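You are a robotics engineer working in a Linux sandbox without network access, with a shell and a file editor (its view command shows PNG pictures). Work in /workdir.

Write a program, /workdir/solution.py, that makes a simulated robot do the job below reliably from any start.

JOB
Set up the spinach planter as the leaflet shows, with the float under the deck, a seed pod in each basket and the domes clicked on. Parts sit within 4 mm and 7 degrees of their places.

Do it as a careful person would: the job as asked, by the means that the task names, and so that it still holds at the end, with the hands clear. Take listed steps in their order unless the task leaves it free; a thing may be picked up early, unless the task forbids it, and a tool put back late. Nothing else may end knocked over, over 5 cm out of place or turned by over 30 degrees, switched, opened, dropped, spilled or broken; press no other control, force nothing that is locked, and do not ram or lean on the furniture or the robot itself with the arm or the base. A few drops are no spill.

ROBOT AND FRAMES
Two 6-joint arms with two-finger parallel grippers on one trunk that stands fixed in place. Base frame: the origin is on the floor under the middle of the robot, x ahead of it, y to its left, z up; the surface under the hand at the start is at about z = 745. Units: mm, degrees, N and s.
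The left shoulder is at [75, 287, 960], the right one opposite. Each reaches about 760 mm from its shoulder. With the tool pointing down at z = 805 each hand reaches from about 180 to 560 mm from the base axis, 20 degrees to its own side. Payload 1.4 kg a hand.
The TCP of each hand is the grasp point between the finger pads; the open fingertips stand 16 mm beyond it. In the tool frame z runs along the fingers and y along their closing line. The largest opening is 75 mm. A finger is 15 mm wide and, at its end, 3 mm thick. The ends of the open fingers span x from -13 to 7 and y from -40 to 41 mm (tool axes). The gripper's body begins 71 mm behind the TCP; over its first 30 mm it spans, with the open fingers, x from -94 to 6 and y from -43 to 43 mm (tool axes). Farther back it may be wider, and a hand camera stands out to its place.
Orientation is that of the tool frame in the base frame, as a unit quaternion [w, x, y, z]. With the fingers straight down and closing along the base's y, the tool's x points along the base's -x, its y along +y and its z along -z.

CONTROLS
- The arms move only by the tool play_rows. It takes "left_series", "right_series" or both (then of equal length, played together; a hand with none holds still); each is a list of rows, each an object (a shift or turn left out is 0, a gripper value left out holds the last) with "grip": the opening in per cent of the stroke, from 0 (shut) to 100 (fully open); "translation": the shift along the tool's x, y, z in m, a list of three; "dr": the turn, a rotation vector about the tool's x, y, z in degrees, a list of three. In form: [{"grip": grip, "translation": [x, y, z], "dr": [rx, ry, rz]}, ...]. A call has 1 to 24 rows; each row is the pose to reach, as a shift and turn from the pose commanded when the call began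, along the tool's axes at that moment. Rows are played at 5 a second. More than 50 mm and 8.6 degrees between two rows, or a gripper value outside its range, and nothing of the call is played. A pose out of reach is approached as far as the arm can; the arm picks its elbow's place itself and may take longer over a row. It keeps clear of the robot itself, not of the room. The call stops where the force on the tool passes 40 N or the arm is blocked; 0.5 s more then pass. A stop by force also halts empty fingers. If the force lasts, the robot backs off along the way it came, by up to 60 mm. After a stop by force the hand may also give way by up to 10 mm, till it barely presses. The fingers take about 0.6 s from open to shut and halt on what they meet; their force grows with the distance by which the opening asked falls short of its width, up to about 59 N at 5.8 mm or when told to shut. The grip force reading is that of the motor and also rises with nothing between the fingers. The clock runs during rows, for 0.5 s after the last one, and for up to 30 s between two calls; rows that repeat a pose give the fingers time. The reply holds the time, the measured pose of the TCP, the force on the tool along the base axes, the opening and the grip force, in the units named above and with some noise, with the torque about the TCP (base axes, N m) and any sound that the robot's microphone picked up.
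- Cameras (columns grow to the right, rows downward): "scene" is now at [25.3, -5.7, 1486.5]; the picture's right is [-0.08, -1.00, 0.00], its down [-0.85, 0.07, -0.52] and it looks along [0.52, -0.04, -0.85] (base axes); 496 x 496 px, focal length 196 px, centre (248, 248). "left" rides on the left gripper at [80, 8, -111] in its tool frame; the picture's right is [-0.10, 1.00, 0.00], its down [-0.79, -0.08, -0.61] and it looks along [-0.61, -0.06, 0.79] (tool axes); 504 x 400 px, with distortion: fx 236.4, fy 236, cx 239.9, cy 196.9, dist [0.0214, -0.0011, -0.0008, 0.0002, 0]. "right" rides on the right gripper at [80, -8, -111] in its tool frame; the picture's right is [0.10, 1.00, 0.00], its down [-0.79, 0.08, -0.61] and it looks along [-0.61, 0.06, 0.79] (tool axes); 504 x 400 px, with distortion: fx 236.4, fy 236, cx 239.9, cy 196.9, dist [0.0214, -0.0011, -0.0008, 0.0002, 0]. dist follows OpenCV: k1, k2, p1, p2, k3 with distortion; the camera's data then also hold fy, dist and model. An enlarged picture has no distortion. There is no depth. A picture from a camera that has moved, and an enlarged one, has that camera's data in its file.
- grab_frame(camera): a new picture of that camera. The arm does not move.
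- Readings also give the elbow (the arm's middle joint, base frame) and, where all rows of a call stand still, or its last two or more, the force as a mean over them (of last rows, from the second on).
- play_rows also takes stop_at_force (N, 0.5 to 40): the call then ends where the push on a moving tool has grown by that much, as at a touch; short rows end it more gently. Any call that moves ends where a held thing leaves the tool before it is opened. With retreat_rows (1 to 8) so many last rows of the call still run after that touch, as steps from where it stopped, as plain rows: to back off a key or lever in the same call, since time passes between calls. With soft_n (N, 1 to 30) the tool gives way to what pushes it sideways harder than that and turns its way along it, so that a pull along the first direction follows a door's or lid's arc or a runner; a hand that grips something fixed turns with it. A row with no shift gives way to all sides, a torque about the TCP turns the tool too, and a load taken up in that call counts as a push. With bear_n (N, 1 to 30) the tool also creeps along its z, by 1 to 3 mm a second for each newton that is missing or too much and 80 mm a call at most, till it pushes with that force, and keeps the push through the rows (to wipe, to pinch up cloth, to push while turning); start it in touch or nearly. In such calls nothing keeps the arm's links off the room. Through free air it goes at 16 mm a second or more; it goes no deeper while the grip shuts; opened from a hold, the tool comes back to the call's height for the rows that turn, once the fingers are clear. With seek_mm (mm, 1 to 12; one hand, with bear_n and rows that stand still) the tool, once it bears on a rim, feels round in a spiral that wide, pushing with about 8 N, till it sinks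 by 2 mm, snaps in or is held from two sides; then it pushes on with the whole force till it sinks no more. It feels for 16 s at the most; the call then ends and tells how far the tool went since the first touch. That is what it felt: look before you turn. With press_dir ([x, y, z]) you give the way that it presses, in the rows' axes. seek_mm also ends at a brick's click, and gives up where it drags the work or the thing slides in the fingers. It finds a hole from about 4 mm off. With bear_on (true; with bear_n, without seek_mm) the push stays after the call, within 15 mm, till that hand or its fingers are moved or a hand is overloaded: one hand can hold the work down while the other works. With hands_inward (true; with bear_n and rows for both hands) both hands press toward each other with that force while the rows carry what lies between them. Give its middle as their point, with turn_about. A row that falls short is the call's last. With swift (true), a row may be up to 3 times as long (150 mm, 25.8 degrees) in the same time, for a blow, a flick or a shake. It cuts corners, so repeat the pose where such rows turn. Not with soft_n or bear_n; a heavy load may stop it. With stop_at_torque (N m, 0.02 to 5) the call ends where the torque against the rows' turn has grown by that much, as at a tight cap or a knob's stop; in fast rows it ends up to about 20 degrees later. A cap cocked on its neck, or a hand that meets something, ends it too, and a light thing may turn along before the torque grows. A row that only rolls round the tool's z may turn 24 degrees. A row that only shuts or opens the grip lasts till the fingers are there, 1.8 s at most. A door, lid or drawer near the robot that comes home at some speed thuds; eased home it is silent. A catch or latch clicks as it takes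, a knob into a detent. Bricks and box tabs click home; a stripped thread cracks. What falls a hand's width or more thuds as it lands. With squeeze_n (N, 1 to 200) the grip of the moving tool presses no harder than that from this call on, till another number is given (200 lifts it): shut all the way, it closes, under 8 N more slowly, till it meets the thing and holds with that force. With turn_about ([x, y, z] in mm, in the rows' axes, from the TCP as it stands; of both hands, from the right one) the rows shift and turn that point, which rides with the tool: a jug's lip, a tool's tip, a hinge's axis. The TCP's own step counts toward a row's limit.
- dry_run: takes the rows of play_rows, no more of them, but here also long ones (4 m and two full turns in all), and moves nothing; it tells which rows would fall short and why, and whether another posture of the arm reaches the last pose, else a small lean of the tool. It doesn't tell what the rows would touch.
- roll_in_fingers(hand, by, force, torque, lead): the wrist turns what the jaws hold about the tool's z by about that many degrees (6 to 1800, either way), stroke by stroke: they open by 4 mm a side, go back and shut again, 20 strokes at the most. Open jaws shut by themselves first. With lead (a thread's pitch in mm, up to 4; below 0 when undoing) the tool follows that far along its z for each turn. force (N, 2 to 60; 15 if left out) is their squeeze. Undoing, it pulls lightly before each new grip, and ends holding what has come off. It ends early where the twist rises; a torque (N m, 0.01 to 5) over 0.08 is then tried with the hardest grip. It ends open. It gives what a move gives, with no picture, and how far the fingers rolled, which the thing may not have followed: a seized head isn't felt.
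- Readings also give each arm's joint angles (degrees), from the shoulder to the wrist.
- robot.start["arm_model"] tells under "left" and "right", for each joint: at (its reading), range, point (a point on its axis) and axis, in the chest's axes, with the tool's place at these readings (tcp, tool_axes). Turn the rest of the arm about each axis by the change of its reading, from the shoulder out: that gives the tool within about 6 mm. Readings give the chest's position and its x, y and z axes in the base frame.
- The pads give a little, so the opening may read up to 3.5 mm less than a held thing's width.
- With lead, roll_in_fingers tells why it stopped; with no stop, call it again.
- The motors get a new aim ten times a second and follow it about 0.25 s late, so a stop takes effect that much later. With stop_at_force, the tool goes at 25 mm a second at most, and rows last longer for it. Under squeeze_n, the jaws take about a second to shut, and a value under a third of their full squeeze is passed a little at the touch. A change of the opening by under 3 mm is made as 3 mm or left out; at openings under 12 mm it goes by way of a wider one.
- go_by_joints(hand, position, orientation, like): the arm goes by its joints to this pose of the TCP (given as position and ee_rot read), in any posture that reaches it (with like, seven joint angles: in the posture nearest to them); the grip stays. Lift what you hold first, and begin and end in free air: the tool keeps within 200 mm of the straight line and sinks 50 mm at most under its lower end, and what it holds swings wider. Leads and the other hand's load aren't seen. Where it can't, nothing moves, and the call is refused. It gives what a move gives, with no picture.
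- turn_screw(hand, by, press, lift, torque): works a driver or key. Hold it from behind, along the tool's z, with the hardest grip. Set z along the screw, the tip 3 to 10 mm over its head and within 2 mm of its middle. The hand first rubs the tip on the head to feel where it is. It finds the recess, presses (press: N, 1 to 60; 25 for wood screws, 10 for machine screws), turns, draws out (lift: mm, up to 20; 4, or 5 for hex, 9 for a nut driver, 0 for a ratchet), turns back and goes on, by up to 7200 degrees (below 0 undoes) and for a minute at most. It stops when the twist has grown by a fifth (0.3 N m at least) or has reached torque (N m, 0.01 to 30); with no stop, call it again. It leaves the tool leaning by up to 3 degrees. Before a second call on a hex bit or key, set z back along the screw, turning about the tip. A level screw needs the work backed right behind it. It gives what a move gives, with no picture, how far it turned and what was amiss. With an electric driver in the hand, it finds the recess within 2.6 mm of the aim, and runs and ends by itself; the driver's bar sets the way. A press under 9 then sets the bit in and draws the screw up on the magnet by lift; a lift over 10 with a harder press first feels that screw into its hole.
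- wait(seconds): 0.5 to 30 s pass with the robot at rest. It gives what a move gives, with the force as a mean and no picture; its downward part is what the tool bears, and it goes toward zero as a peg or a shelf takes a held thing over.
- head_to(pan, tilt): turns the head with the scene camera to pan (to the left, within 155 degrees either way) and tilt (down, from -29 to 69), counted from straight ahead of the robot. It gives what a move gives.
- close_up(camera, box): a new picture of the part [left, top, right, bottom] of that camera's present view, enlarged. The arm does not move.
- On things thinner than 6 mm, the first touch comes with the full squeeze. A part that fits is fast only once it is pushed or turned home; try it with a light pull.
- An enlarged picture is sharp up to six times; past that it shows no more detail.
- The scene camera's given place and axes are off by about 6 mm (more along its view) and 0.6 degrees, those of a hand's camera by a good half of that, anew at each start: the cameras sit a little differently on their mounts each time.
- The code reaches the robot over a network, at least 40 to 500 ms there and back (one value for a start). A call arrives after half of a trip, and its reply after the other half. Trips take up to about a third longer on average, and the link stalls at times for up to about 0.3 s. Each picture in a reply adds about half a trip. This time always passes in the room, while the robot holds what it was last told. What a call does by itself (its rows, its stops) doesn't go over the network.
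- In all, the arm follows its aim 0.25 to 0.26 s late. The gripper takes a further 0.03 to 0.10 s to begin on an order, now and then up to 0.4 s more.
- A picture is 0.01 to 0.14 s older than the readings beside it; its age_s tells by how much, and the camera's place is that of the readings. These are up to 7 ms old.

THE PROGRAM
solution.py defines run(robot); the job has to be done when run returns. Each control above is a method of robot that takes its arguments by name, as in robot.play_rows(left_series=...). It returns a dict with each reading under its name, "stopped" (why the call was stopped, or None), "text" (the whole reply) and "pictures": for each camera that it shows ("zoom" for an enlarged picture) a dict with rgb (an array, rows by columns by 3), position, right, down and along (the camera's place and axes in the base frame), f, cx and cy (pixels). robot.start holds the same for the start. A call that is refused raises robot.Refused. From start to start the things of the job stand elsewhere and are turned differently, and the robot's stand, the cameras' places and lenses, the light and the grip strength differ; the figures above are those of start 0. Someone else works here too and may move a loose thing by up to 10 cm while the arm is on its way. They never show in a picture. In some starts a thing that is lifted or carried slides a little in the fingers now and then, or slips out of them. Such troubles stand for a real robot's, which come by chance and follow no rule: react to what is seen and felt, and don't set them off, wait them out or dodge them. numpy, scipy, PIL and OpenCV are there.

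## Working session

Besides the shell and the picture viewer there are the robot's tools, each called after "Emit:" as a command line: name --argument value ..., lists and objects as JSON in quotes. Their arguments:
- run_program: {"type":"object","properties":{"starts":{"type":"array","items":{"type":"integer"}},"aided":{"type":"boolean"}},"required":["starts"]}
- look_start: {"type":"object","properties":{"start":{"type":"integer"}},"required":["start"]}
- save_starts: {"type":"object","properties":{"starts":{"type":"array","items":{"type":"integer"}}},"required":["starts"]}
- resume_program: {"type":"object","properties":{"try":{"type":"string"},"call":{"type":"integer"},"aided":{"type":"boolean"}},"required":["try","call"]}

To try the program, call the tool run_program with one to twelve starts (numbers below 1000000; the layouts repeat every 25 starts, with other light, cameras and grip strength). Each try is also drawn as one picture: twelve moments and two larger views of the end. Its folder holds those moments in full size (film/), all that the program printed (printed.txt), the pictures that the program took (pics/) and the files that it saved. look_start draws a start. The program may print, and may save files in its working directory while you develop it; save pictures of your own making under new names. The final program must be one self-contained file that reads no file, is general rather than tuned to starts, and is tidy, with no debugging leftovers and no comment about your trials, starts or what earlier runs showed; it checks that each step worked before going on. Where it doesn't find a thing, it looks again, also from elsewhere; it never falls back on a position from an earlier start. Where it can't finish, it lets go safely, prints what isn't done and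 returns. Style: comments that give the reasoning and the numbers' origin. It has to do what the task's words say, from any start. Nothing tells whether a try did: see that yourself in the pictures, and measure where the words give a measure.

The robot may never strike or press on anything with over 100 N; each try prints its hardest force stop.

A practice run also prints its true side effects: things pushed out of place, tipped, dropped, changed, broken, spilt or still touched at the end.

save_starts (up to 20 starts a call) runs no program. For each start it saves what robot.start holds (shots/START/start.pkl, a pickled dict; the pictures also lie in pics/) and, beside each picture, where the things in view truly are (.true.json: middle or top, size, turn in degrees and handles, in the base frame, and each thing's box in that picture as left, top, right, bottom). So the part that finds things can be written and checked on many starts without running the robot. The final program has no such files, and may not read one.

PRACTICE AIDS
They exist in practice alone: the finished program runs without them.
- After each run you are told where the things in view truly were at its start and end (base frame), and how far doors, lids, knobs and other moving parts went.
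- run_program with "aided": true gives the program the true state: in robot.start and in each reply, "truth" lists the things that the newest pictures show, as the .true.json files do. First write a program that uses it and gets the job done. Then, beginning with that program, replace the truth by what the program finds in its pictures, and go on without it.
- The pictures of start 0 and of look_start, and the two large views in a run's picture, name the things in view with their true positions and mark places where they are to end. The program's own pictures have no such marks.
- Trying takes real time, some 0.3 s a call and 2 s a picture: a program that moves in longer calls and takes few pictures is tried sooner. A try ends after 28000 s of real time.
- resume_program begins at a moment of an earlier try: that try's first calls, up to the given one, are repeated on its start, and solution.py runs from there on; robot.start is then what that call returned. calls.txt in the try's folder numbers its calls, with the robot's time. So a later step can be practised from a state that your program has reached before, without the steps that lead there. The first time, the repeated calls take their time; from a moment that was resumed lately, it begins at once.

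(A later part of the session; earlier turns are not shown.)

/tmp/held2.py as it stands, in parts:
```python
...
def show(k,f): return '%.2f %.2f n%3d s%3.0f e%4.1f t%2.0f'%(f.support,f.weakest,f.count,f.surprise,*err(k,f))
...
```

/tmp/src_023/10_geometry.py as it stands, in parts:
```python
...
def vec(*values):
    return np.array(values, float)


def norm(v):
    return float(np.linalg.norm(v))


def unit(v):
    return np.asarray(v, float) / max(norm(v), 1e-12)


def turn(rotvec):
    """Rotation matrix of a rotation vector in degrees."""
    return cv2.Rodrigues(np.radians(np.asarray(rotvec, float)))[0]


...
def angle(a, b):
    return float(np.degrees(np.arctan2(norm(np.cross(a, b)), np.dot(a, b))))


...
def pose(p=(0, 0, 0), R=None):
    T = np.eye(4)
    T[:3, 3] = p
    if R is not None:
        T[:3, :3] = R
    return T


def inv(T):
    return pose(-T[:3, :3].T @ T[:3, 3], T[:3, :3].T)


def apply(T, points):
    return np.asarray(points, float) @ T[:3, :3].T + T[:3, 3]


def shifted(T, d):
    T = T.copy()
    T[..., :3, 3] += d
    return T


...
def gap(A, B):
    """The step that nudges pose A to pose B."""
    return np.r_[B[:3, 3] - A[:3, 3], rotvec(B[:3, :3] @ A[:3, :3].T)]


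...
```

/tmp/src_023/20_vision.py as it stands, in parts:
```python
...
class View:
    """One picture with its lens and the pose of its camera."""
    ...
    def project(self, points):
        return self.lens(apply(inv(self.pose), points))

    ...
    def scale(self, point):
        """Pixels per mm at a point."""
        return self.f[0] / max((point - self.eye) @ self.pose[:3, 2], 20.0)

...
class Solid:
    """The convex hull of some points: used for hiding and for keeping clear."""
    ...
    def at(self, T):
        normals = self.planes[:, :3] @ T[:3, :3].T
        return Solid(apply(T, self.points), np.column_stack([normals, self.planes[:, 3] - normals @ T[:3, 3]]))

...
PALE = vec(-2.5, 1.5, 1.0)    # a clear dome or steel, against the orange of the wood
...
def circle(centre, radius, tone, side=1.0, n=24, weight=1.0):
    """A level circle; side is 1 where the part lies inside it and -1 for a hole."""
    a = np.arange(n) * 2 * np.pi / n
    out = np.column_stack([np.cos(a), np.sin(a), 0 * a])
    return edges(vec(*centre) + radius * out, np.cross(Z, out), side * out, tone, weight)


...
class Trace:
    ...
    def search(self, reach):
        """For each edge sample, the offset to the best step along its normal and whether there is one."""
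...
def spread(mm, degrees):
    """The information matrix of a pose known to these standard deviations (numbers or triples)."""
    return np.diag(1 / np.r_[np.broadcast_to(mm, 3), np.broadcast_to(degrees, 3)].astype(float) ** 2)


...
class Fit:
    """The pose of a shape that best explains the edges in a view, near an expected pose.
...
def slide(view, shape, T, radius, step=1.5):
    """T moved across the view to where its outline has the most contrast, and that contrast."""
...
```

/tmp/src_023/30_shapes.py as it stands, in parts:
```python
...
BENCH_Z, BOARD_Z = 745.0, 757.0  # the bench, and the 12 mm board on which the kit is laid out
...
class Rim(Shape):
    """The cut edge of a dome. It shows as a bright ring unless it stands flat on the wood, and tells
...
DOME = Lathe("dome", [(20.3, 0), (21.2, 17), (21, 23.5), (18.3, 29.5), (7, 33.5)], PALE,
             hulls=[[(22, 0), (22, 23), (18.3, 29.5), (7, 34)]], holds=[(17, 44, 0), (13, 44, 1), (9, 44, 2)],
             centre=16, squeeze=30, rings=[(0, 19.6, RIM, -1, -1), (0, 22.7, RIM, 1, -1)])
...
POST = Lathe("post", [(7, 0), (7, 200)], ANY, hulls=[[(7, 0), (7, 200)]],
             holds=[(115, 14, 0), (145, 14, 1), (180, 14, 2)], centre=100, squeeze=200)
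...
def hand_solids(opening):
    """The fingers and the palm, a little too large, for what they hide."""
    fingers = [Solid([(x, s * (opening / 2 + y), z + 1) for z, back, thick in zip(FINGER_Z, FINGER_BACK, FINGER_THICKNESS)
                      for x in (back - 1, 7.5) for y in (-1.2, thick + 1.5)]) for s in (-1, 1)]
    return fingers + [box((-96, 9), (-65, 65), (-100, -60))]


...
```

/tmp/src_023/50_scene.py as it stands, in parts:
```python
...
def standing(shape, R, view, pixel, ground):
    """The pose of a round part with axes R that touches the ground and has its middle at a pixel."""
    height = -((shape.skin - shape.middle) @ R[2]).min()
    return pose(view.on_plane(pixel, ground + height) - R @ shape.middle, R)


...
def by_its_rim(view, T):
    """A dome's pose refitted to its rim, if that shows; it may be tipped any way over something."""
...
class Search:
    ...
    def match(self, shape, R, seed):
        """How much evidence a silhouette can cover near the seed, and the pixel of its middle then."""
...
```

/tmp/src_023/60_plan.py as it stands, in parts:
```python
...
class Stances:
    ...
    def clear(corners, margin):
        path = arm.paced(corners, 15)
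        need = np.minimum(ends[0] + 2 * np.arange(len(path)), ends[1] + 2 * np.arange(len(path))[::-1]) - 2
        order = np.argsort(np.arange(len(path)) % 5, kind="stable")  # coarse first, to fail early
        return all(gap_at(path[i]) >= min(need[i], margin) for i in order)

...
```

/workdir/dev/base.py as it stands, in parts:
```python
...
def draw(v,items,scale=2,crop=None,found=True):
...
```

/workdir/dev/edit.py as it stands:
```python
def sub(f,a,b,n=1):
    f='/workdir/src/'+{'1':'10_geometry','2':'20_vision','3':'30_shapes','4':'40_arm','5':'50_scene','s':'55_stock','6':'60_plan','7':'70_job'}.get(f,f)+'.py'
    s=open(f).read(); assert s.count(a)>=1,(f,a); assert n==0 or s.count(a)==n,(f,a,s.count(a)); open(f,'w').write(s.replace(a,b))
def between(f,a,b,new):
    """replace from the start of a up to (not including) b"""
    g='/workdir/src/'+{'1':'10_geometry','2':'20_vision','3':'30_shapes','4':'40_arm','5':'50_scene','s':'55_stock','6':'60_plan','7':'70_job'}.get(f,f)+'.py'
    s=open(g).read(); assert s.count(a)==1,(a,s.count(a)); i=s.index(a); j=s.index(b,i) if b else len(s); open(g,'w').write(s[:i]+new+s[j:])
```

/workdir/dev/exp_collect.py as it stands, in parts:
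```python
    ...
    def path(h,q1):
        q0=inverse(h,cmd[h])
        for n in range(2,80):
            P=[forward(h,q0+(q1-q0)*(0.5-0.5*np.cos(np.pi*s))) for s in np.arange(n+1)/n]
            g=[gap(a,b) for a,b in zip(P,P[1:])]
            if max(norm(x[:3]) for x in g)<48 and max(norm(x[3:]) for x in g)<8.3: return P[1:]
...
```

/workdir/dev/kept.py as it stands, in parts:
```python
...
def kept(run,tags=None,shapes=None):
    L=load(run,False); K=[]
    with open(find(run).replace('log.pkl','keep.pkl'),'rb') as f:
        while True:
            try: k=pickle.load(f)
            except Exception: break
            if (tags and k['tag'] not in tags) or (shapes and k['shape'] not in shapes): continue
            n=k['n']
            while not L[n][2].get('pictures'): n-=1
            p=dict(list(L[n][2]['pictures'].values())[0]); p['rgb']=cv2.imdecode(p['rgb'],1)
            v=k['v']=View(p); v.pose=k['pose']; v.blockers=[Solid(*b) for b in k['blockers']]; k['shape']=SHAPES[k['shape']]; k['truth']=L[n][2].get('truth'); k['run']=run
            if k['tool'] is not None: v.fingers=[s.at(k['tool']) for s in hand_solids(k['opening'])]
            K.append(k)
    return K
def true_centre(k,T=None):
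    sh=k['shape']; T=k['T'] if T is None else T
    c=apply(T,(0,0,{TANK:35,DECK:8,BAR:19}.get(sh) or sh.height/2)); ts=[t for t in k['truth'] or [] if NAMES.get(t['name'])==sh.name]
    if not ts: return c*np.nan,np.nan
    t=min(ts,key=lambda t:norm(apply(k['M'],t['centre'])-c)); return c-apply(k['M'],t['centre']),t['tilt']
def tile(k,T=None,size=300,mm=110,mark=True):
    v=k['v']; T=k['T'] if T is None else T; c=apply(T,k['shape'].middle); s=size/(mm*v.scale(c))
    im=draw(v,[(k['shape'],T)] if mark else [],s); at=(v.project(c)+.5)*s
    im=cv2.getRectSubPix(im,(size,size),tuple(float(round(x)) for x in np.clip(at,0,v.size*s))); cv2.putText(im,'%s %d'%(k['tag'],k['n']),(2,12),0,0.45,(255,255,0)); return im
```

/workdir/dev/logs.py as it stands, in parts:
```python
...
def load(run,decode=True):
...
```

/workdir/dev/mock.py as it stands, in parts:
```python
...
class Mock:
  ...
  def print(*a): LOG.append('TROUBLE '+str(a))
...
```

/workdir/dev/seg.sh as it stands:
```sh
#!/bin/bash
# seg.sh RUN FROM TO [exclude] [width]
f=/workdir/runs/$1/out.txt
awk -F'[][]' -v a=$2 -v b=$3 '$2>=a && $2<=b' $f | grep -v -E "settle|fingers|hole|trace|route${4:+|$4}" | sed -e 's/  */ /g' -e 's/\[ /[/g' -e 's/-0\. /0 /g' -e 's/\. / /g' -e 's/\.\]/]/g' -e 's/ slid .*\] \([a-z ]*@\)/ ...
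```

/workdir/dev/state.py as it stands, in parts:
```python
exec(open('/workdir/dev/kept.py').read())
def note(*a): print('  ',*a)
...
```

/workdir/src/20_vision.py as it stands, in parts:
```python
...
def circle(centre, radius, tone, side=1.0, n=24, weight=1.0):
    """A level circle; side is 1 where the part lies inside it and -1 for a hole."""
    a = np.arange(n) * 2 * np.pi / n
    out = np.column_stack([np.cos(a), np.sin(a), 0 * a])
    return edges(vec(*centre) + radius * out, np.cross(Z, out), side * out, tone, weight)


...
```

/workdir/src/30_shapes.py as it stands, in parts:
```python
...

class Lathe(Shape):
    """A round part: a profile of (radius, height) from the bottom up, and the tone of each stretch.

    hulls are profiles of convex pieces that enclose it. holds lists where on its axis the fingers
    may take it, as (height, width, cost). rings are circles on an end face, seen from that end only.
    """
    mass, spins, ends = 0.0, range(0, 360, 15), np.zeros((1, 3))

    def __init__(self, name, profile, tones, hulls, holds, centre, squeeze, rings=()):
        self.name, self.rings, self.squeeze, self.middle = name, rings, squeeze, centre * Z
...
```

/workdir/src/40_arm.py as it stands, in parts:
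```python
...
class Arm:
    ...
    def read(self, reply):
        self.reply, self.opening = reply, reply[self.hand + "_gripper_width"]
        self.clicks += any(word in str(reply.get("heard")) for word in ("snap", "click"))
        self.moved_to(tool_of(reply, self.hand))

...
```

```bash
cd /workdir && cat > /tmp/e2.py <<'EOF'
exec(open('/workdir/dev/edit.py').read())
between('5','def by_its_rim','# How each round part can come','''def by_its_rim(view, T):
    """A dome's pose refitted to its rim, if that shows; it may be tipped any way over something."""
    def merit(fit):  # a ring is the same either way up, but the dome has to touch the ground
        return fit.count - fit.surprise / 2 - max(abs(lowest(fit.pose) - (BENCH_Z + BOARD_Z) / 2) - 9, 0)

    def lowest(T):
        return apply(T, DOME.skin)[:, 2].min()

    axes = [turn(Z * yaw) @ turn(Y * tilt) for tilt in (10, 20, 30, 150, 165) for yaw in range(0, 360, 45)]
    starts = [T] + [standing(DOME, R, view, view.project(apply(T, DOME.middle)), lowest(T)) for R in axes]
    fit = max((Fit(view, Rim(), start, spread(5, 8), reaches=(12, 8, 5, 3, 2, 2)) for start in starts), key=merit)
    note("rim", round(fit.support, 2), fit.count, round(fit.surprise, 1), round(merit(fit) / max(fit.samples, 1), 2), gap(T, fit.pose), off_truth(DOME, fit.pose))  # dev
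    if fit.support < 0.66 or merit(fit) < 25:
        return T
    # The ring's size says less about its distance than the ground does.
    ray = unit(fit.pose[:3, 3] - view.eye)
    return shifted(fit.pose, ray * np.clip((lowest(T) - lowest(fit.pose)) / ray[2], -4, 4) / 2)


''')
EOF
python3 /tmp/e2.py
cat > /tmp/t9.py <<'EOF'
exec(open('/workdir/dev/kept.py').read())
import glob,os,time
runs=[os.path.basename(r) for r in sorted(glob.glob('/workdir/runs/02[23]_start*'))]
if not os.path.exists('/tmp/da.pkl'):
    KS=sum((kept(run,['again'],['dome']) for run in runs),[])
    for k in KS: k['shape']='dome'; k['v']=k['v'].__dict__; k['v']['blockers']=[(s.points,s.planes) for s in k['v']['blockers']]; k['v']['fingers']=[]
    pickle.dump(KS,open('/tmp/da.pkl','wb'))
KS=pickle.load(open('/tmp/da.pkl','rb'))
for k in KS:
    v=View.__new__(View); v.__dict__.update(k['v']); v.blockers=[Solid(*b) for b in v.blockers]; v.fingers=[s.at(k['tool']) for s in hand_solids(k['opening'])]; k['v']=v; k['shape']=DOME
NOTES=[]
def note(*a): NOTES.append(a)
def off_truth(*a): return ''
flat=[]
for k in KS:
    T=k['T']; e0,t=true_centre(k,T); t0=time.time(); T1=by_its_rim(k['v'],T); e1,_=true_centre(k,T1)
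    if T1 is not T or t>3: print(k['run'][2:].replace('_start',':'),k['n'],'true',t,'tilt %.0f->%.0f'%(angle(T[:3,2],Z),angle(T1[:3,2],Z)),e0.round(0),e1.round(0),NOTES[-1][1:5],round(time.time()-t0,1))
    else: flat.append(NOTES[-1][1:5])
print(len(KS), np.max(flat,0), np.sort(np.array(flat)[:,0])[-6:])
EOF
time python3 /tmp/t9.py
```

```text
2:1 346 true 18 tilt 22->18 [0. 0. 0.] [ 1. -1. -1.] (0.98, 51, 0.3, 0.98) 0.5
2:1 373 true 19 tilt 22->19 [0. 1. 0.] [ 1. -0. -1.] (1.0, 52, 0.2, 1.0) 0.5
2:1 395 true 19 tilt 21->19 [-0.  1.  0.] [ 0. -0. -1.] (0.96, 51, 0.4, 0.96) 0.5
2:1 418 true 19 tilt 21->18 [1. 1. 0.] [ 1. -1. -1.] (0.96, 51, 0.5, 0.96) 0.5
2:2 652 true 180 tilt 0->0 [226.  46.  -0.] [226.  46.  -0.] (0.36, 26, 2.6, 0.34) 0.5
2:2 741 true 180 tilt 0->0 [226.  46.  -0.] [226.  46.  -0.] (0.44, 32, 4.0, np.float64(0.37)) 0.5
2:2 801 true 180 tilt 178->180 [-1.  0.  2.] [-0. -0.  1.] (0.89, 64, 0.2, 0.89) 0.5
2:2 897 true 14 tilt 0->14 [-0.  1. -4.] [-0.  1. -1.] (0.96, 49, 0.5, 0.96) 0.5
2:3 383 true 0 tilt 180->180 [  40. -176.  -11.] [  39. -176.   -9.] (0.99, 71, 1.4, 0.98) 0.5
2:3 385 true 0 tilt 177->180 [  38. -181.   -8.] [  37. -179.   -9.] (0.85, 61, 0.4, 0.84) 0.5
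2:4 403 true 18 tilt 20->18 [-0.  3.  1.] [ 0.  2. -1.] (0.85, 44, 0.5, 0.84) 0.5
2:4 446 true 20 tilt 23->20 [ 0.  2. -0.] [ 1.  1. -1.] (0.83, 43, 0.6, 0.82) 0.5
2:4 462 true 25 tilt 0->0 [-3.  0.  3.] [-3.  0.  3.] (0.56, 40, 5.4, 0.52) 0.5
2:4 507 true 22 tilt 19->16 [-1.  1. -0.] [ 4. -0. -5.] (0.75, 39, 2.0, np.float64(0.72)) 0.5
2:4 509 true 22 tilt 27->18 [ 3.  2. -3.] [ 4.  1. -4.] (0.76, 39, 0.7, 0.76) 0.5
2:4 580 true 17 tilt 23->18 [ 115. -331.  -11.] [ 116. -333.  -12.] (0.92, 48, 0.4, 0.92) 0.5
3:1 374 true 18 tilt 18->18 [ 0. -1. -1.] [ 0. -1. -1.] (0.98, 51, 0.0, 0.98) 0.5
3:1 428 true 17 tilt 1->1 [-80.  29.   3.] [-80.  30.   2.] (0.79, 41, 3.5, 0.75) 0.5
3:1 516 true 17 tilt 17->17 [-0. -1. -2.] [-0. -1. -3.] (0.9, 47, 0.1, 0.9) 0.5
3:3 337 true 0 tilt 180->180 [  39. -177.   -8.] [  39. -178.   -8.] (0.99, 71, 1.1, 0.98) 0.5
3:3 339 true 0 tilt 180->180 [  37. -179.   -8.] [  37. -179.   -9.] (0.86, 62, 0.1, 0.86) 0.5
3:4 506 true 18 tilt 17->17 [ 1.  1. -1.] [ 1.  1. -1.] (0.81, 42, 0.2, 0.81) 0.5
3:4 595 true 25 tilt 0->0 [-2.  1.  3.] [-2.  1.  3.] (0.61, 44, 2.9, 0.59) 0.5
3:4 597 true 25 tilt 23->23 [-1.  2.  1.] [-1.  2.  1.] (0.62, 45, 9.4, 0.56) 0.4
3:4 599 true 25 tilt 0->0 [-4. -2.  4.] [-4. -2.  4.] (0.58, 42, 5.4, 0.55) 0.5
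3:4 782 true 23 tilt 19->19 [ 3.  0. -2.] [ 3.  0. -3.] (0.73, 38, 0.4, 0.73) 0.5
3:4 784 true 23 tilt 18->17 [ 3.  0. -2.] [ 6.  2. -6.] (0.76, 39, 2.8, np.float64(0.7)) 0.5
3:4 861 true 0 tilt 18->18 [ 211. -398.  -93.] [ 211. -398.  -93.] (0.94, 49, 0.1, 0.94) 0.5
3:4 891 true 0 tilt 21->21 [ 207. -394.  -92.] [ 208. -394.  -93.] (1.0, 53, 0.2, 1.0) 0.5
3:4 915 true 0 tilt 77->23 [ 202. -387.  -91.] [ 207. -391.  -92.] (0.96, 50, 1.3, 0.95) 0.5
3:4 917 true 0 tilt 23->23 [ 206. -393.  -91.] [ 206. -393.  -91.] (0.98, 51, 0.3, 0.98) 0.5
3:4 919 true 0 tilt 77->23 [ 200. -388.  -91.] [ 206. -392.  -92.] (1.0, 52, 5.3, 0.95) 0.5
3:4 946 true 0 tilt 25->25 [ 204. -389.  -91.] [ 205. -390.  -92.] (0.96, 50, 0.7, 0.96) 0.5
3:4 948 true 0 tilt 25->25 [ 204. -390.  -91.] [ 204. -391.  -91.] (0.86, 42, 0.8, 0.85) 0.5
3:4 971 true 0 tilt 28->28 [ 202. -388.  -91.] [ 202. -388.  -91.] (0.92, 49, 0.1, 0.92) 0.5
3:4 994 true 0 tilt 74->26 [ 199. -384.  -91.] [ 204. -389.  -91.] (0.98, 51, 1.4, 0.97) 0.5
3:4 996 true 0 tilt 26->26 [ 203. -390.  -90.] [ 204. -390.  -91.] (1.0, 53, 0.4, 1.0) 0.5
3:4 998 true 0 tilt 26->26 [ 203. -389.  -91.] [ 203. -389.  -92.] (0.85, 39, 0.3, 0.84) 0.5
3:4 1021 true 0 tilt 28->28 [ 206. -388.  -91.] [ 206. -388.  -91.] (0.96, 51, 0.1, 0.96) 0.5
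3:4 1023 true 0 tilt 27->27 [ 211. -394.  -94.] [ 211. -394.  -95.] (0.84, 37, 3.3, np.float64(0.8)) 0.5
3:4 1050 true 0 tilt 76->32 [ 202. -381.  -90.] [ 206. -386.  -90.] (0.89, 47, 3.1, 0.86) 0.5
3:4 1052 true 0 tilt 32->32 [ 206. -388.  -90.] [ 206. -388.  -90.] (0.89, 47, 1.1, 0.88) 0.6
3:5 451 true 16 tilt 16->16 [-2. -0. -1.] [-2. -0. -1.] (0.82, 42, 0.0, 0.82) 0.5
3:6 365 true 18 tilt 18->18 [ 1.  1. -1.] [ 1.  1. -2.] (0.92, 48, 0.0, 0.92) 0.5
92 [ 0.62 45.   12.2   0.6 ] [0.49 0.5  0.51 0.53 0.57 0.62]
real	0m48.097s
user	0m48.442s
sys	0m1.156s
```

```bash
cd /workdir && cat > /tmp/t10.py <<'EOF'
exec(open('/tmp/t9.py').read().split("flat=[]")[0])
ims=[]
for k in KS:
    if (k['run'],k['n']) in (('022_start4',462),('023_start4',595),('023_start4',597),('023_start4',599)):
        view,T=k['v'],k['T']
        lowest=lambda T: apply(T, DOME.skin)[:, 2].min()
        axes = [turn(Z * yaw) @ turn(Y * tilt) for tilt in (10, 20, 30) for yaw in range(0, 360, 45)]
        starts = [T] + [standing(DOME, R, view, view.project(apply(T, DOME.middle)), lowest(T)) for R in axes]
        fits=sorted((Fit(view, Rim(), start, spread(5, 8), reaches=(12, 8, 5, 3, 2, 2)) for start in starts),key=lambda f:-f.count)
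        print(k['n'],T[:3,3].round(),lowest(T),apply(inv(k['board']),T[:3,3]).round(),[(f.count,f.samples,round(f.surprise),round(angle(f.pose[:3,2],Z)),true_centre(k,f.pose)[0].round()) for f in fits[:3]])
        k2=dict(k,shape=Rim()); Rim.middle=DOME.middle
        ims.append(np.vstack([tile(k,mark=False,mm=80),tile(k2,fits[0].pose,mm=80)]))
cv2.imwrite('/tmp/a.png',np.hstack(ims)[...,::-1])
EOF
python3 /tmp/t10.py
```

```text
462 [ 246. -507.  757.] 756.4907922001057 [-162. -374.   -0.] [(36, 51, 14, 17, array([ 5., -0., -6.])), (36, 51, 16, 22, array([ 2., -0., -3.])), (36, 51, 12, 23, array([ 1., -0., -2.]))]
595 [ 247. -507.  757.] 756.3848321371566 [-161. -374.   -0.] [(34, 51, 10, 17, array([ 5.,  1., -6.])), (34, 52, 5, 20, array([4., 1., 3.])), (34, 52, 5, 23, array([5., 1., 0.]))]
597 [ 254. -504.  755.] 747.2024419957061 [-154. -371.   -2.] [(31, 52, 11, 29, array([ 3.,  0., -2.])), (30, 52, 2, 31, array([ 3., -1., -2.])), (29, 51, 1, 24, array([-1.,  0., -0.]))]
599 [ 245. -510.  757.] 756.8061034235109 [-163. -377.   -0.] [(36, 51, 4, 5, array([ 0., -2., 12.])), (34, 52, 3, 6, array([-0., -2., 12.])), (33, 51, 8, 3, array([-0., -2., 12.]))]
```

View /tmp/a.png

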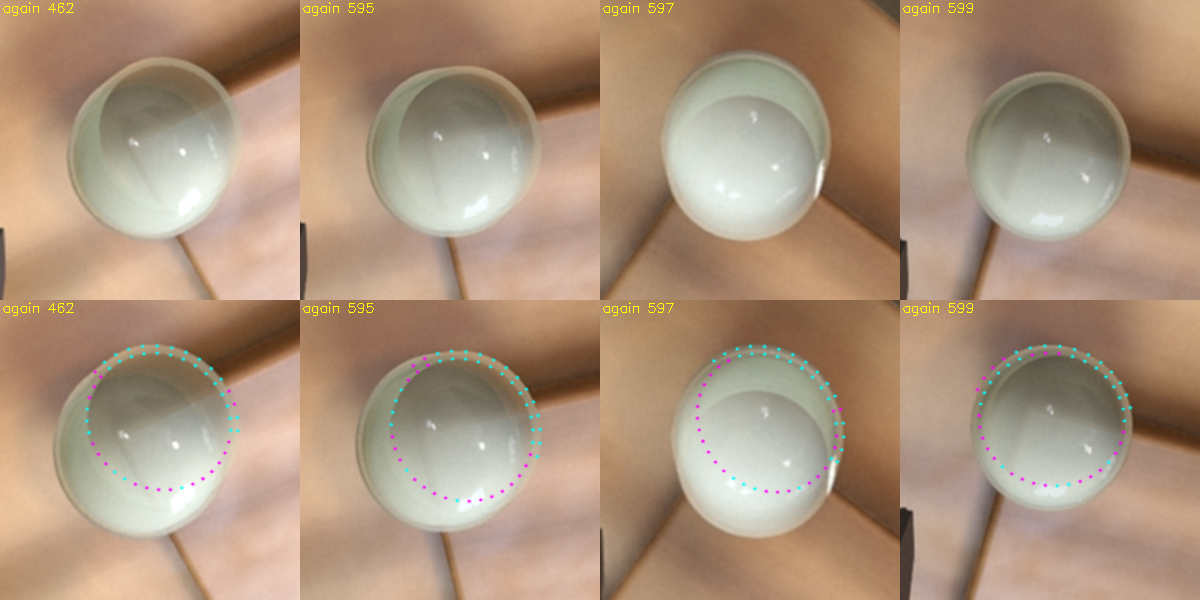

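```bash
cd /workdir && cat > /tmp/t11.py <<'EOF'
exec(open('/workdir/dev/kept.py').read())
import glob,os,time
runs=[os.path.basename(r) for r in sorted(glob.glob('/workdir/runs/02[23]_start*'))]
if not os.path.exists('/tmp/pa.pkl'):
    KS=sum((kept(run,['again','close'],['post']) for run in runs),[])
    for k in KS: k['shape']='post'; k['v']=k['v'].__dict__; k['v']['blockers']=[(s.points,s.planes) for s in k['v']['blockers']]; k['v']['fingers']=[]
    pickle.dump(KS,open('/tmp/pa.pkl','wb'))
KS=pickle.load(open('/tmp/pa.pkl','rb'))
for k in KS:
    v=View.__new__(View); v.__dict__.update(k['v']); v.blockers=[Solid(*b) for b in v.blockers]; v.fingers=[s.at(k['tool']) for s in hand_solids(k['opening'])]; k['v']=v; k['shape']=POST
#END
print(len(KS))
ims=[]
for k in KS[-36:]:
    v=k['v']; T=k['T']; s=1.0
    im=draw(v,[(POST,T)],s); at=(v.project(apply(T,150*Z))+.5)*s
    im=cv2.getRectSubPix(im,(170,200),tuple(float(round(x)) for x in np.clip(at,0,v.size*s))); cv2.putText(im,'%s %s %d'%(k['run'][9:],k['tag'],k['n']),(2,12),0,0.45,(255,255,0)); ims.append(im)
cv2.imwrite('/tmp/a.png',np.vstack([np.hstack(ims[i:i+9]) for i in range(0,36,9)])[...,::-1])
EOF
python3 /tmp/t11.py; grep -h "edges post" runs/023_start*/out.txt | sed 's/  */ /g' | cut -c1-140
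```

```text
38
[566] edges post 0.85 0.75 40 [-0.6 0.7 -1. 0. 0.3 -0. ] post@[ 575. -249. 856.] t0 ERR [-0.9 -0.4 -1. ] t0
[601] edges post 0.82 0.44 40 [ 0.4 -0.7 -0.8 -0.8 0.4 -0. ] post@[ 577. -175. 856.] t1 ERR [ 1.1 -0.5 -0.8] t0
[619] edges post 0.58 0.15 29 [-1.8 -0.4 -0.6 0.4 0.5 0. ] post@[ 532. -384. 856.] t1 ERR [-0.5 -0.7 -0.7] t0
[628] edges post 0.57 0.28 28 [ 1.7 1.3 -0. -0.2 -0.2 -0. ] post@[ 535. -455. 857.] t0 ERR [ 0.9 2.1 -0. ] t0
[637] edges post 0.56 0.15 28 [-2.6 -0.6 -0.4 0.3 0.7 0. ] post@[ 532. -384. 857.] t1 ERR [-0.9 -0.8 -0.4] t0
[646] edges post 0.6 0.33 30 [ 0.2 4. 0.2 0.2 -0.2 -0. ] post@[ 534. -453. 857.] t0 ERR [-0.6 4. 0.2] t0
[655] edges post 0.6 0.15 30 [-2.9 -0.5 -0.6 0.3 0.8 0. ] post@[ 532. -384. 856.] t1 ERR [-1. -0.7 -0.6] t0
[664] edges post 0.57 0.3 28 [ 1. 1.8 -0.3 -0. 0.4 -0. ] post@[ 536. -455. 857.] t0 ERR [ 1.4 2.3 -0.3] t0
[696] edges post 0.52 0.26 26 [ 2.2 0.5 -0.5 -0.1 -0.6 -0. ] post@[ 535. -457. 856.] t1 ERR [ 0.7 0.9 -0.5] t0
[727] edges post 0.74 0.5 37 [-1.4 2.1 -0.6 1. 0.5 -0. ] post@[ 533. -383. 856.] t1 ERR [-0.1 0.7 -0.6] t0
[802] edges post 0.57 0.38 28 [-2. -4.5 -0.2 -0.5 0.6 -0. ] post@[ 533. -461. 857.] t1 ERR [-1.4 -3.1 -0.2] t0
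[619] edges post 0.71 0.51 35 [-1.4 0.5 1.8 0.1 -0.3 0. ] post@[ 616. -248. 859.] t0 ERR [-1.2 -2.6 1.8] t0
[653] edges post 0.66 0.44 31 [-1.2 1.2 -0. -0.4 -0. -0. ] post@[ 616. -172. 857.] t0 ERR [-0.2 -1.2 -0. ] t0
[587] edges post 0.76 0.36 37 [ 0.8 -2.4 1.5 -0.4 -0.5 0. ] post@[ 618. -391. 858.] t1 ERR [ 1.2 -1.2 1.5] t0
[624] edges post 0.79 0.58 38 [ 0.6 -1.1 1.2 -0.3 -0.5 -0. ] post@[ 618. -315. 858.] t1 ERR [ 0.9 -0. 1.2] t0
[556] edges post 0.81 0.66 38 [-2.4 1.3 0.6 0.2 0.2 -0. ] post@[ 561. -257. 858.] t0 ERR [-1.7 -1.7 0.6] t0
[587] edges post 0.58 0.3 28 [-1.9 1.6 -0.2 -0.3 0.3 -0. ] post@[ 562. -181. 857.] t0 ERR [-0.1 -0.4 -0.2] t0
[595] edges post 0.73 0.52 35 [-2.2 1.9 -0.2 -0.5 0.4 -0. ] post@[ 562. -181. 857.] t1 ERR [-0.4 0.1 -0.2] t0
```

View /tmp/a.png

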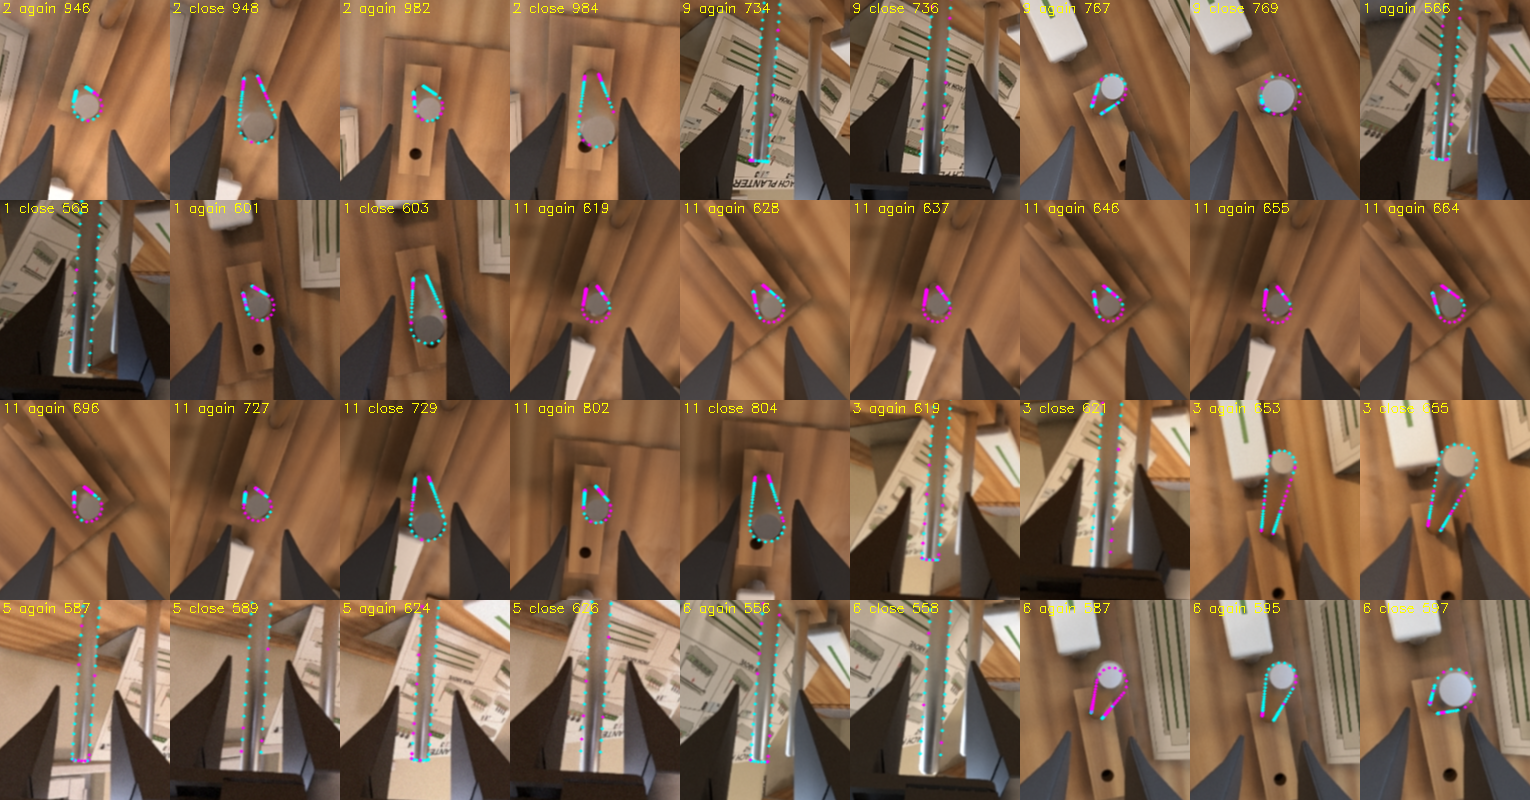

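```bash
cd /workdir && cat > /tmp/e3.py <<'EOF'
exec(open('/workdir/dev/edit.py').read())
sub('3','''class Lathe(Shape):
''','''class Cap(Shape):
    """The top of a post, which is grey against the wood while its sides mirror that."""

    def outline(self, eye):
        return circle(POST.height * Z, POST.radius, PALE, n=24 * (angle(eye - POST.height * Z, Z) < 60))


class Lathe(Shape):
''')
sub('2','a = np.arange(n) * 2 * np.pi / n','a = np.linspace(0, 2 * np.pi, n, endpoint=False)')
sub('5','''# How each round part can come''','''def by_its_cap(view, T):
    """A standing post's pose refitted to its top; None if that does not show."""
    start = slide(view, Cap(), T, 8 * view.scale(apply(T, POST.height * Z)), 1.0)[0]
    fit = Fit(view, Cap(), T, spread((3, 3, 1), 0.4), start, (4, 3, 2, 2))
    note("cap", round(fit.support, 2), fit.count, gap(T, fit.pose), off_truth(POST, fit.pose))  # dev
    return fit.pose if fit.support > 0.6 and fit.count > 10 else None


# How each round part can come''')
EOF
python3 /tmp/e3.py; cat > /tmp/t12.py <<'EOF'
exec(open('/tmp/t11.py').read().split('#END')[0])
NOTES=[]
def note(*a): NOTES.append(a)
def off_truth(*a): return ''
for k in KS:
    NOTES.clear(); T=by_its_cap(k['v'],k['T'])
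    print(k['run'][9:],k['tag'],k['n'],NOTES[0][1:3],true_centre(k)[0].round(1),T is not None and (true_centre(k,T)[0].round(1),round(angle(T[:3,2],Z),1)))
EOF
python3 /tmp/t12.py
```

```text
11 again 890 (0.54, 13) [-0.8  4.2 -0.4] False
11 close 892 (0.54, 13) [-1.3  2.  -1.7] False
2 again 946 (0.5, 12) [-1.5 -0.   0. ] False
2 close 948 (0.62, 13) [-1.  0. -0.] (array([-1. , -0.2,  0.2]), 0.5)
2 again 982 (0.58, 14) [-0.1 -1.2 -0.8] False
2 close 984 (0.65, 13) [-1.3 -1.1 -1.5] (array([-0.9, -1.4, -1.1]), 0.5)
9 again 734 (0, 0) [ 0.6 -1.   1.3] False
9 close 736 (0, 0) [ 0.9 -0.5  1.3] False
9 again 767 (0.71, 17) [ 0.5 -1.  -0.3] (array([ 0.2, -0.8, -0.2]), 0.6)
9 close 769 (0.83, 19) [ 5.3 -0.2 -1.5] (array([ 4. , -0.2, -0.8]), 1.5)
1 again 566 (0, 0) [-0.9 -0.4 -1. ] False
1 close 568 (0, 0) [-0.6 -0.5 -1. ] False
1 again 601 (0.62, 15) [ 1.1 -0.5 -0.8] (array([-0.1,  0.8, -1.2]), 0.9)
1 close 603 (0.45, 9) [-0.1  0.2 -0.9] False
11 again 619 (0.62, 15) [0.5 0.4 0. ] (array([ 1.2, -2.7, -0.6]), 0.2)
11 again 628 (0.88, 21) [-0.4  0.4  0. ] (array([ 0.4,  1.8, -0.6]), 0.1)
11 again 637 (0.62, 15) [0.5 0.4 0. ] (array([ 0.8, -2.4, -0.4]), 0.2)
11 again 646 (0.71, 17) [-0.4  0.4  0. ] (array([ 0.4,  2.4, -0.6]), 0.1)
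11 again 655 (0.58, 14) [0.5 0.4 0. ] False
11 again 664 (0.79, 19) [-0.4  0.4  0. ] (array([ 0.5,  2.4, -0.6]), 0.1)
11 again 696 (0.62, 15) [-0.4  0.4  0. ] (array([-0.2,  0.8, -0.7]), 0.0)
11 again 727 (0.67, 16) [-0.1  0.7 -0.6] (array([ 0.7, -0.6, -1.2]), 1.2)
11 close 729 (0.54, 13) [-0.9 -1.1 -1.6] False
11 again 802 (0.5, 12) [-1.4 -3.1 -0.2] False
11 close 804 (0.54, 13) [-1.1 -3.  -1. ] False
3 again 619 (0, 0) [-1.2 -2.6  1.8] False
3 close 621 (0, 0) [-1.4 -2.1  1.8] False
3 again 653 (0.58, 14) [-0.2 -1.2 -0. ] False
3 close 655 (0.71, 17) [-0.2 -1.   0.3] (array([ 0. , -0.8, -0.3]), 0.2)
5 again 587 (0, 0) [ 1.2 -1.2  1.5] False
5 close 589 (0, 0) [ 1.2 -0.8  1.5] False
5 again 624 (0, 0) [ 0.9 -0.   1.2] False
5 close 626 (0, 0) [ 1.  -0.2  1.2] False
6 again 556 (0, 0) [-1.7 -1.7  0.6] False
6 close 558 (0, 0) [-2.  -1.3  0.6] False
6 again 587 (0.5, 12) [ 1.2 -2.6  0. ] False
6 again 595 (0.67, 16) [-0.4  0.1 -0.2] (array([-0.4, -0. , -0. ]), 0.6)
6 close 597 (0.54, 13) [-0.7  0.7 -1.2] False
```

```bash
cd /workdir && cat > /tmp/t12.py <<'EOF'
exec(open('/tmp/t11.py').read().split('#END')[0])
NOTES=[]
def note(*a): NOTES.append(a)
def off_truth(*a): return ''
for r in (5.8,6.1,6.4,6.7,7):
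  for tone in (PALE,vec(-1.5,0,1.5),vec(-2,0,2.5)):
    Cap.outline=lambda self,eye: circle(POST.height * Z, r, tone, n=24 * (angle(eye - POST.height * Z, Z) < 60))
    S=[];E=[]
    for k in KS:
        NOTES.clear(); T=by_its_cap(k['v'],k['T'])
        if NOTES[0][2]: S.append(NOTES[0][1])
        if T is not None: E.append(true_centre(k,T)[0])
    print(r,tone,np.sort(S)[[0,1,2,5,13,-1]],len(E),np.mean(E,0),np.std(E,0))
EOF
python3 /tmp/t12.py
```

```text
5.8 [-2.5  1.5  1. ] [0.42 0.54 0.58 0.67 0.79 0.92] 23 [ 0.1   0.13 -0.2 ] [0.82 1.5  0.63]
5.8 [-1.5  0.   1.5] [0.38 0.5  0.54 0.62 0.75 0.92] 21 [ 0.08 -0.02 -0.29] [0.79 1.45 0.61]
5.8 [-2.   0.   2.5] [0.55 0.58 0.62 0.67 0.75 1.  ] 24 [ 0.23  0.08 -0.46] [1.22 1.44 0.76]
6.1 [-2.5  1.5  1. ] [0.52 0.58 0.62 0.67 0.75 0.92] 24 [ 0.2   0.32 -0.56] [1.21 1.48 0.7 ]
6.1 [-1.5  0.   1.5] [0.43 0.54 0.54 0.62 0.75 0.92] 22 [ 0.11  0.13 -0.53] [0.79 1.39 0.7 ]
6.1 [-2.   0.   2.5] [0.54 0.55 0.58 0.67 0.71 1.  ] 22 [ 0.39  0.17 -0.52] [1.22 1.36 0.65]
6.4 [-2.5  1.5  1. ] [0.32 0.46 0.5  0.58 0.71 0.92] 19 [ 0.39  0.46 -0.72] [1.18 1.43 0.62]
6.4 [-1.5  0.   1.5] [0.33 0.42 0.46 0.58 0.71 0.92] 19 [ 0.42  0.62 -0.68] [1.13 1.33 0.56]
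6.4 [-2.   0.   2.5] [0.46 0.54 0.58 0.62 0.71 0.92] 21 [ 0.44  0.29 -0.74] [1.14 1.48 0.63]
6.7 [-2.5  1.5  1. ] [0.36 0.5  0.5  0.58 0.67 0.88] 16 [ 0.34  0.66 -0.9 ] [1.25 1.34 0.83]
6.7 [-1.5  0.   1.5] [0.43 0.5  0.5  0.58 0.62 0.88] 19 [ 0.05  0.13 -0.79] [0.72 1.55 0.71]
6.7 [-2.   0.   2.5] [0.33 0.5  0.5  0.55 0.67 0.83] 18 [ 0.35  0.05 -0.98] [1.26 1.64 0.82]
7 [-2.5  1.5  1. ] [0.45 0.5  0.5  0.54 0.62 0.88] 14 [ 0.4  -0.06 -0.57] [1.16 1.54 0.39]
7 [-1.5  0.   1.5] [0.38 0.42 0.46 0.5  0.58 0.83] 11 [ 0.65  0.64 -0.73] [1.15 1.6  0.3 ]
7 [-2.   0.   2.5] [0.33 0.4  0.42 0.5  0.58 0.83] 12 [ 0.53  0.3  -0.77] [1.2  1.7  0.38]
```

```bash
cd /workdir && cat > /tmp/t12.py <<'EOF'
exec(open('/tmp/t11.py').read().split('#END')[0])
NOTES=[]
def note(*a): NOTES.append(a)
def off_truth(*a): return ''
for r in (5.7,6,6.5):
  for grain in (0.6,1.5,2.2):
    Cap.grain=grain
    Cap.outline=lambda self,eye: circle(POST.height * Z, r, PALE, n=24 * (angle(eye - POST.height * Z, Z) < 60))
    S=[];E=[];N=[]
    for k in KS:
        NOTES.clear(); T=by_its_cap(k['v'],k['T'])
        if NOTES[0][2]: S.append(NOTES[0][1])
        if T is not None: E.append(true_centre(k,T)[0])
        if NOTES[0][2]: NOTES.clear(); by_its_cap(k['v'],shifted(k['T'],(30,0,0))); N.append(NOTES[0][1])
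    print(r,grain,np.sort(S)[[0,1,2,5,13,-1]],len(E),np.mean(E,0),np.std(E,0),np.sort(N)[-4:])
print([round(k['v'].scale(k['T'][:3,3]),2) for k in KS[:6]],[round(k['v'].scale(apply(k['T'],200*Z)),2) for k in KS[:6]])
EOF
python3 /tmp/t12.py
```

```text
5.7 0.6 [0.42 0.46 0.58 0.62 0.71 0.92] 23 [ 0.07 -0.05 -0.14] [0.81 1.39 0.6 ] [0.25 0.25 0.29 0.33]
5.7 1.5 [0.46 0.58 0.58 0.67 0.75 0.92] 23 [ 0.33 -0.03 -0.12] [1.18 1.39 0.55] [0.25 0.25 0.25 0.33]
5.7 2.2 [0.54 0.67 0.67 0.75 0.92 1.  ] 25 [ 0.12  0.11 -0.27] [1.27 1.51 0.57] [0.29 0.33 0.33 0.42]
6 0.6 [0.54 0.58 0.58 0.67 0.75 0.92] 23 [ 0.11  0.07 -0.38] [0.79 1.34 0.63] [0.25 0.25 0.25 0.38]
6 1.5 [0.57 0.58 0.62 0.71 0.79 0.92] 24 [ 0.29  0.08 -0.43] [1.18 1.31 0.63] [0.25 0.25 0.25 0.38]
6 2.2 [0.65 0.71 0.71 0.75 0.92 1.  ] 26 [ 0.09  0.11 -0.42] [1.23 1.49 0.65] [0.33 0.33 0.38 0.42]
6.5 0.6 [0.42 0.42 0.5  0.58 0.71 0.92] 20 [ 0.27  0.38 -0.78] [1.17 1.45 0.77] [0.25 0.25 0.25 0.29]
6.5 1.5 [0.37 0.42 0.5  0.62 0.75 0.92] 21 [ 0.25  0.4  -0.86] [1.17 1.43 0.86] [0.21 0.25 0.25 0.29]
6.5 2.2 [0.42 0.58 0.71 0.75 0.88 1.  ] 24 [ 0.18  0.14 -0.72] [1.15 1.42 0.62] [0.25 0.33 0.38 0.42]
[np.float64(0.75), np.float64(0.83), np.float64(0.77), np.float64(0.85), np.float64(0.77), np.float64(0.87)] [np.float64(1.92), np.float64(2.51), np.float64(2.06), np.float64(2.73), np.float64(2.0), np.float64(2.85)]
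```

```bash
cd /workdir && python3 - <<'EOF'
import re,glob,numpy as np
for f in sorted(glob.glob('runs/023_start*/out.txt')):
    L=open(f).read().split('\n')
    for i,l in enumerate(L):
        m=re.match(r'\[(\d+)\] grip \[(.*?)\]',l)
        if m and np.linalg.norm(np.array(m.group(2).split(),float)[:3])>4:
            print(f[5:16]); print('\n'.join(re.sub(' +',' ',x)[:150] for x in L[i-6:i+1] if re.search('reach|settle|grip',x)))
EOF
dev/seg.sh 023_start4 100 118 "" 170
```

```text
023_start4/
[864] reach [-2.6 1.5 -1. 0. 0.1 0. ]
[865] settle [ 2.6 -1.5 1. -0. -0.1 -0. ] [ 0. 0. 0. -0.7 0. 0.3] [ 0. -0.2 1.5 -2.2 0.1 0.3]
[866] settle [ 0.3 -0.2 6.2 0.4 0.6 0.3] [ 0. 0. -1.4 1.5 0. 0. ] [ 0. -0.2 0.4 0.1 -0.1 0.1]
[867] settle [ 1.9 -1.5 6.1 0.1 0.3 0.3] [ 0. 0. -1.4 1. 0. -0.2] [ 0. 0. -0.3 0.7 0.2 -0.1]
[869] grip [-5.5 3.9 -6. 0.2 0. -0.2] width 41.9 44
023_start4/
[974] reach [-2.6 1.1 -0.7 0.2 0.2 0.1]
[975] settle [ 2.6 -1.1 0.7 -0.2 -0.2 -0.1] [ 0. 0. 0. -0.6 0. 0.2] [-0. -0.2 0.4 -1. -0.1 0.6]
[977] grip [-3. 1. -4.4 0.3 -0.2 -0.5] width 41.9 44
[110] PRINT no float is in sight; trying again
[113] seated float 0.72 0.21 55 1.6 [-1.5 1.4 0 -0.2 -0.7 0 ] 2.1 TRUE (([-1., -114., 51]), 0, 2.0)
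[116] survey 0.93 pod@[269 158 788] t0 ERR [-1 2 -0.1] t0
[116] survey 0.88 dome@[249 -506 768] t22 ERR [0.3 1.4 -1.9] t25
[116] survey 0.88 basket@[334 217 784] t0 ERR [-0.2 2.9 0.2] t0
[116] survey 0.87 dome@[532 -537 768] t21 ERR [114.8 2.5 -0.3] t18
[116] survey 0.86 basket@[386 118 784] t0 ERR [0.4 2.1 0.3] t0
[116] survey 0.86 basket@[551 118 784] t0 ERR [1.9 2.7 0.4] t0
[116] survey 0.85 pod@[461 102 788] t0 ERR [1.3 2.3 0 ] t0
[116] survey 0.85 pod@[564 272 776] t1 ERR [2.5 4.6 -0.1] t0
[116] survey 0.84 dome@[396 -390 773] t1 ERR [-0.9 0.8 -0.5] t0
[116] survey 0.83 dome@[417 -536 768] t21 ERR [-1 3 -0.3] t18
[116] survey 0.79 basket@[413 275 763] t75 ERR [-0.4 3.4 0.5] t75
[116] survey 0.79 pod@[242 228 776] t1 ERR [-1.3 2.5 0 ] t0
```

```bash
cd /workdir && dev/seg.sh 023_start4 80 135 "survey" 190; dev/seg.sh 023_start4 100 110 "" 100 | grep -c survey
```

```text
[84] seated float 0.76 0.3 58 1.6 [-1.6 1.4 0 -0.2 -0.6 0 ] 2.1 TRUE (([-1., -114., 51]), 0, 2.0)
[110] PRINT no float is in sight; trying again
[113] seated float 0.72 0.21 55 1.6 [-1.5 1.4 0 -0.2 -0.7 0 ] 2.1 TRUE (([-1., -114., 51]), 0, 2.0)
0
```

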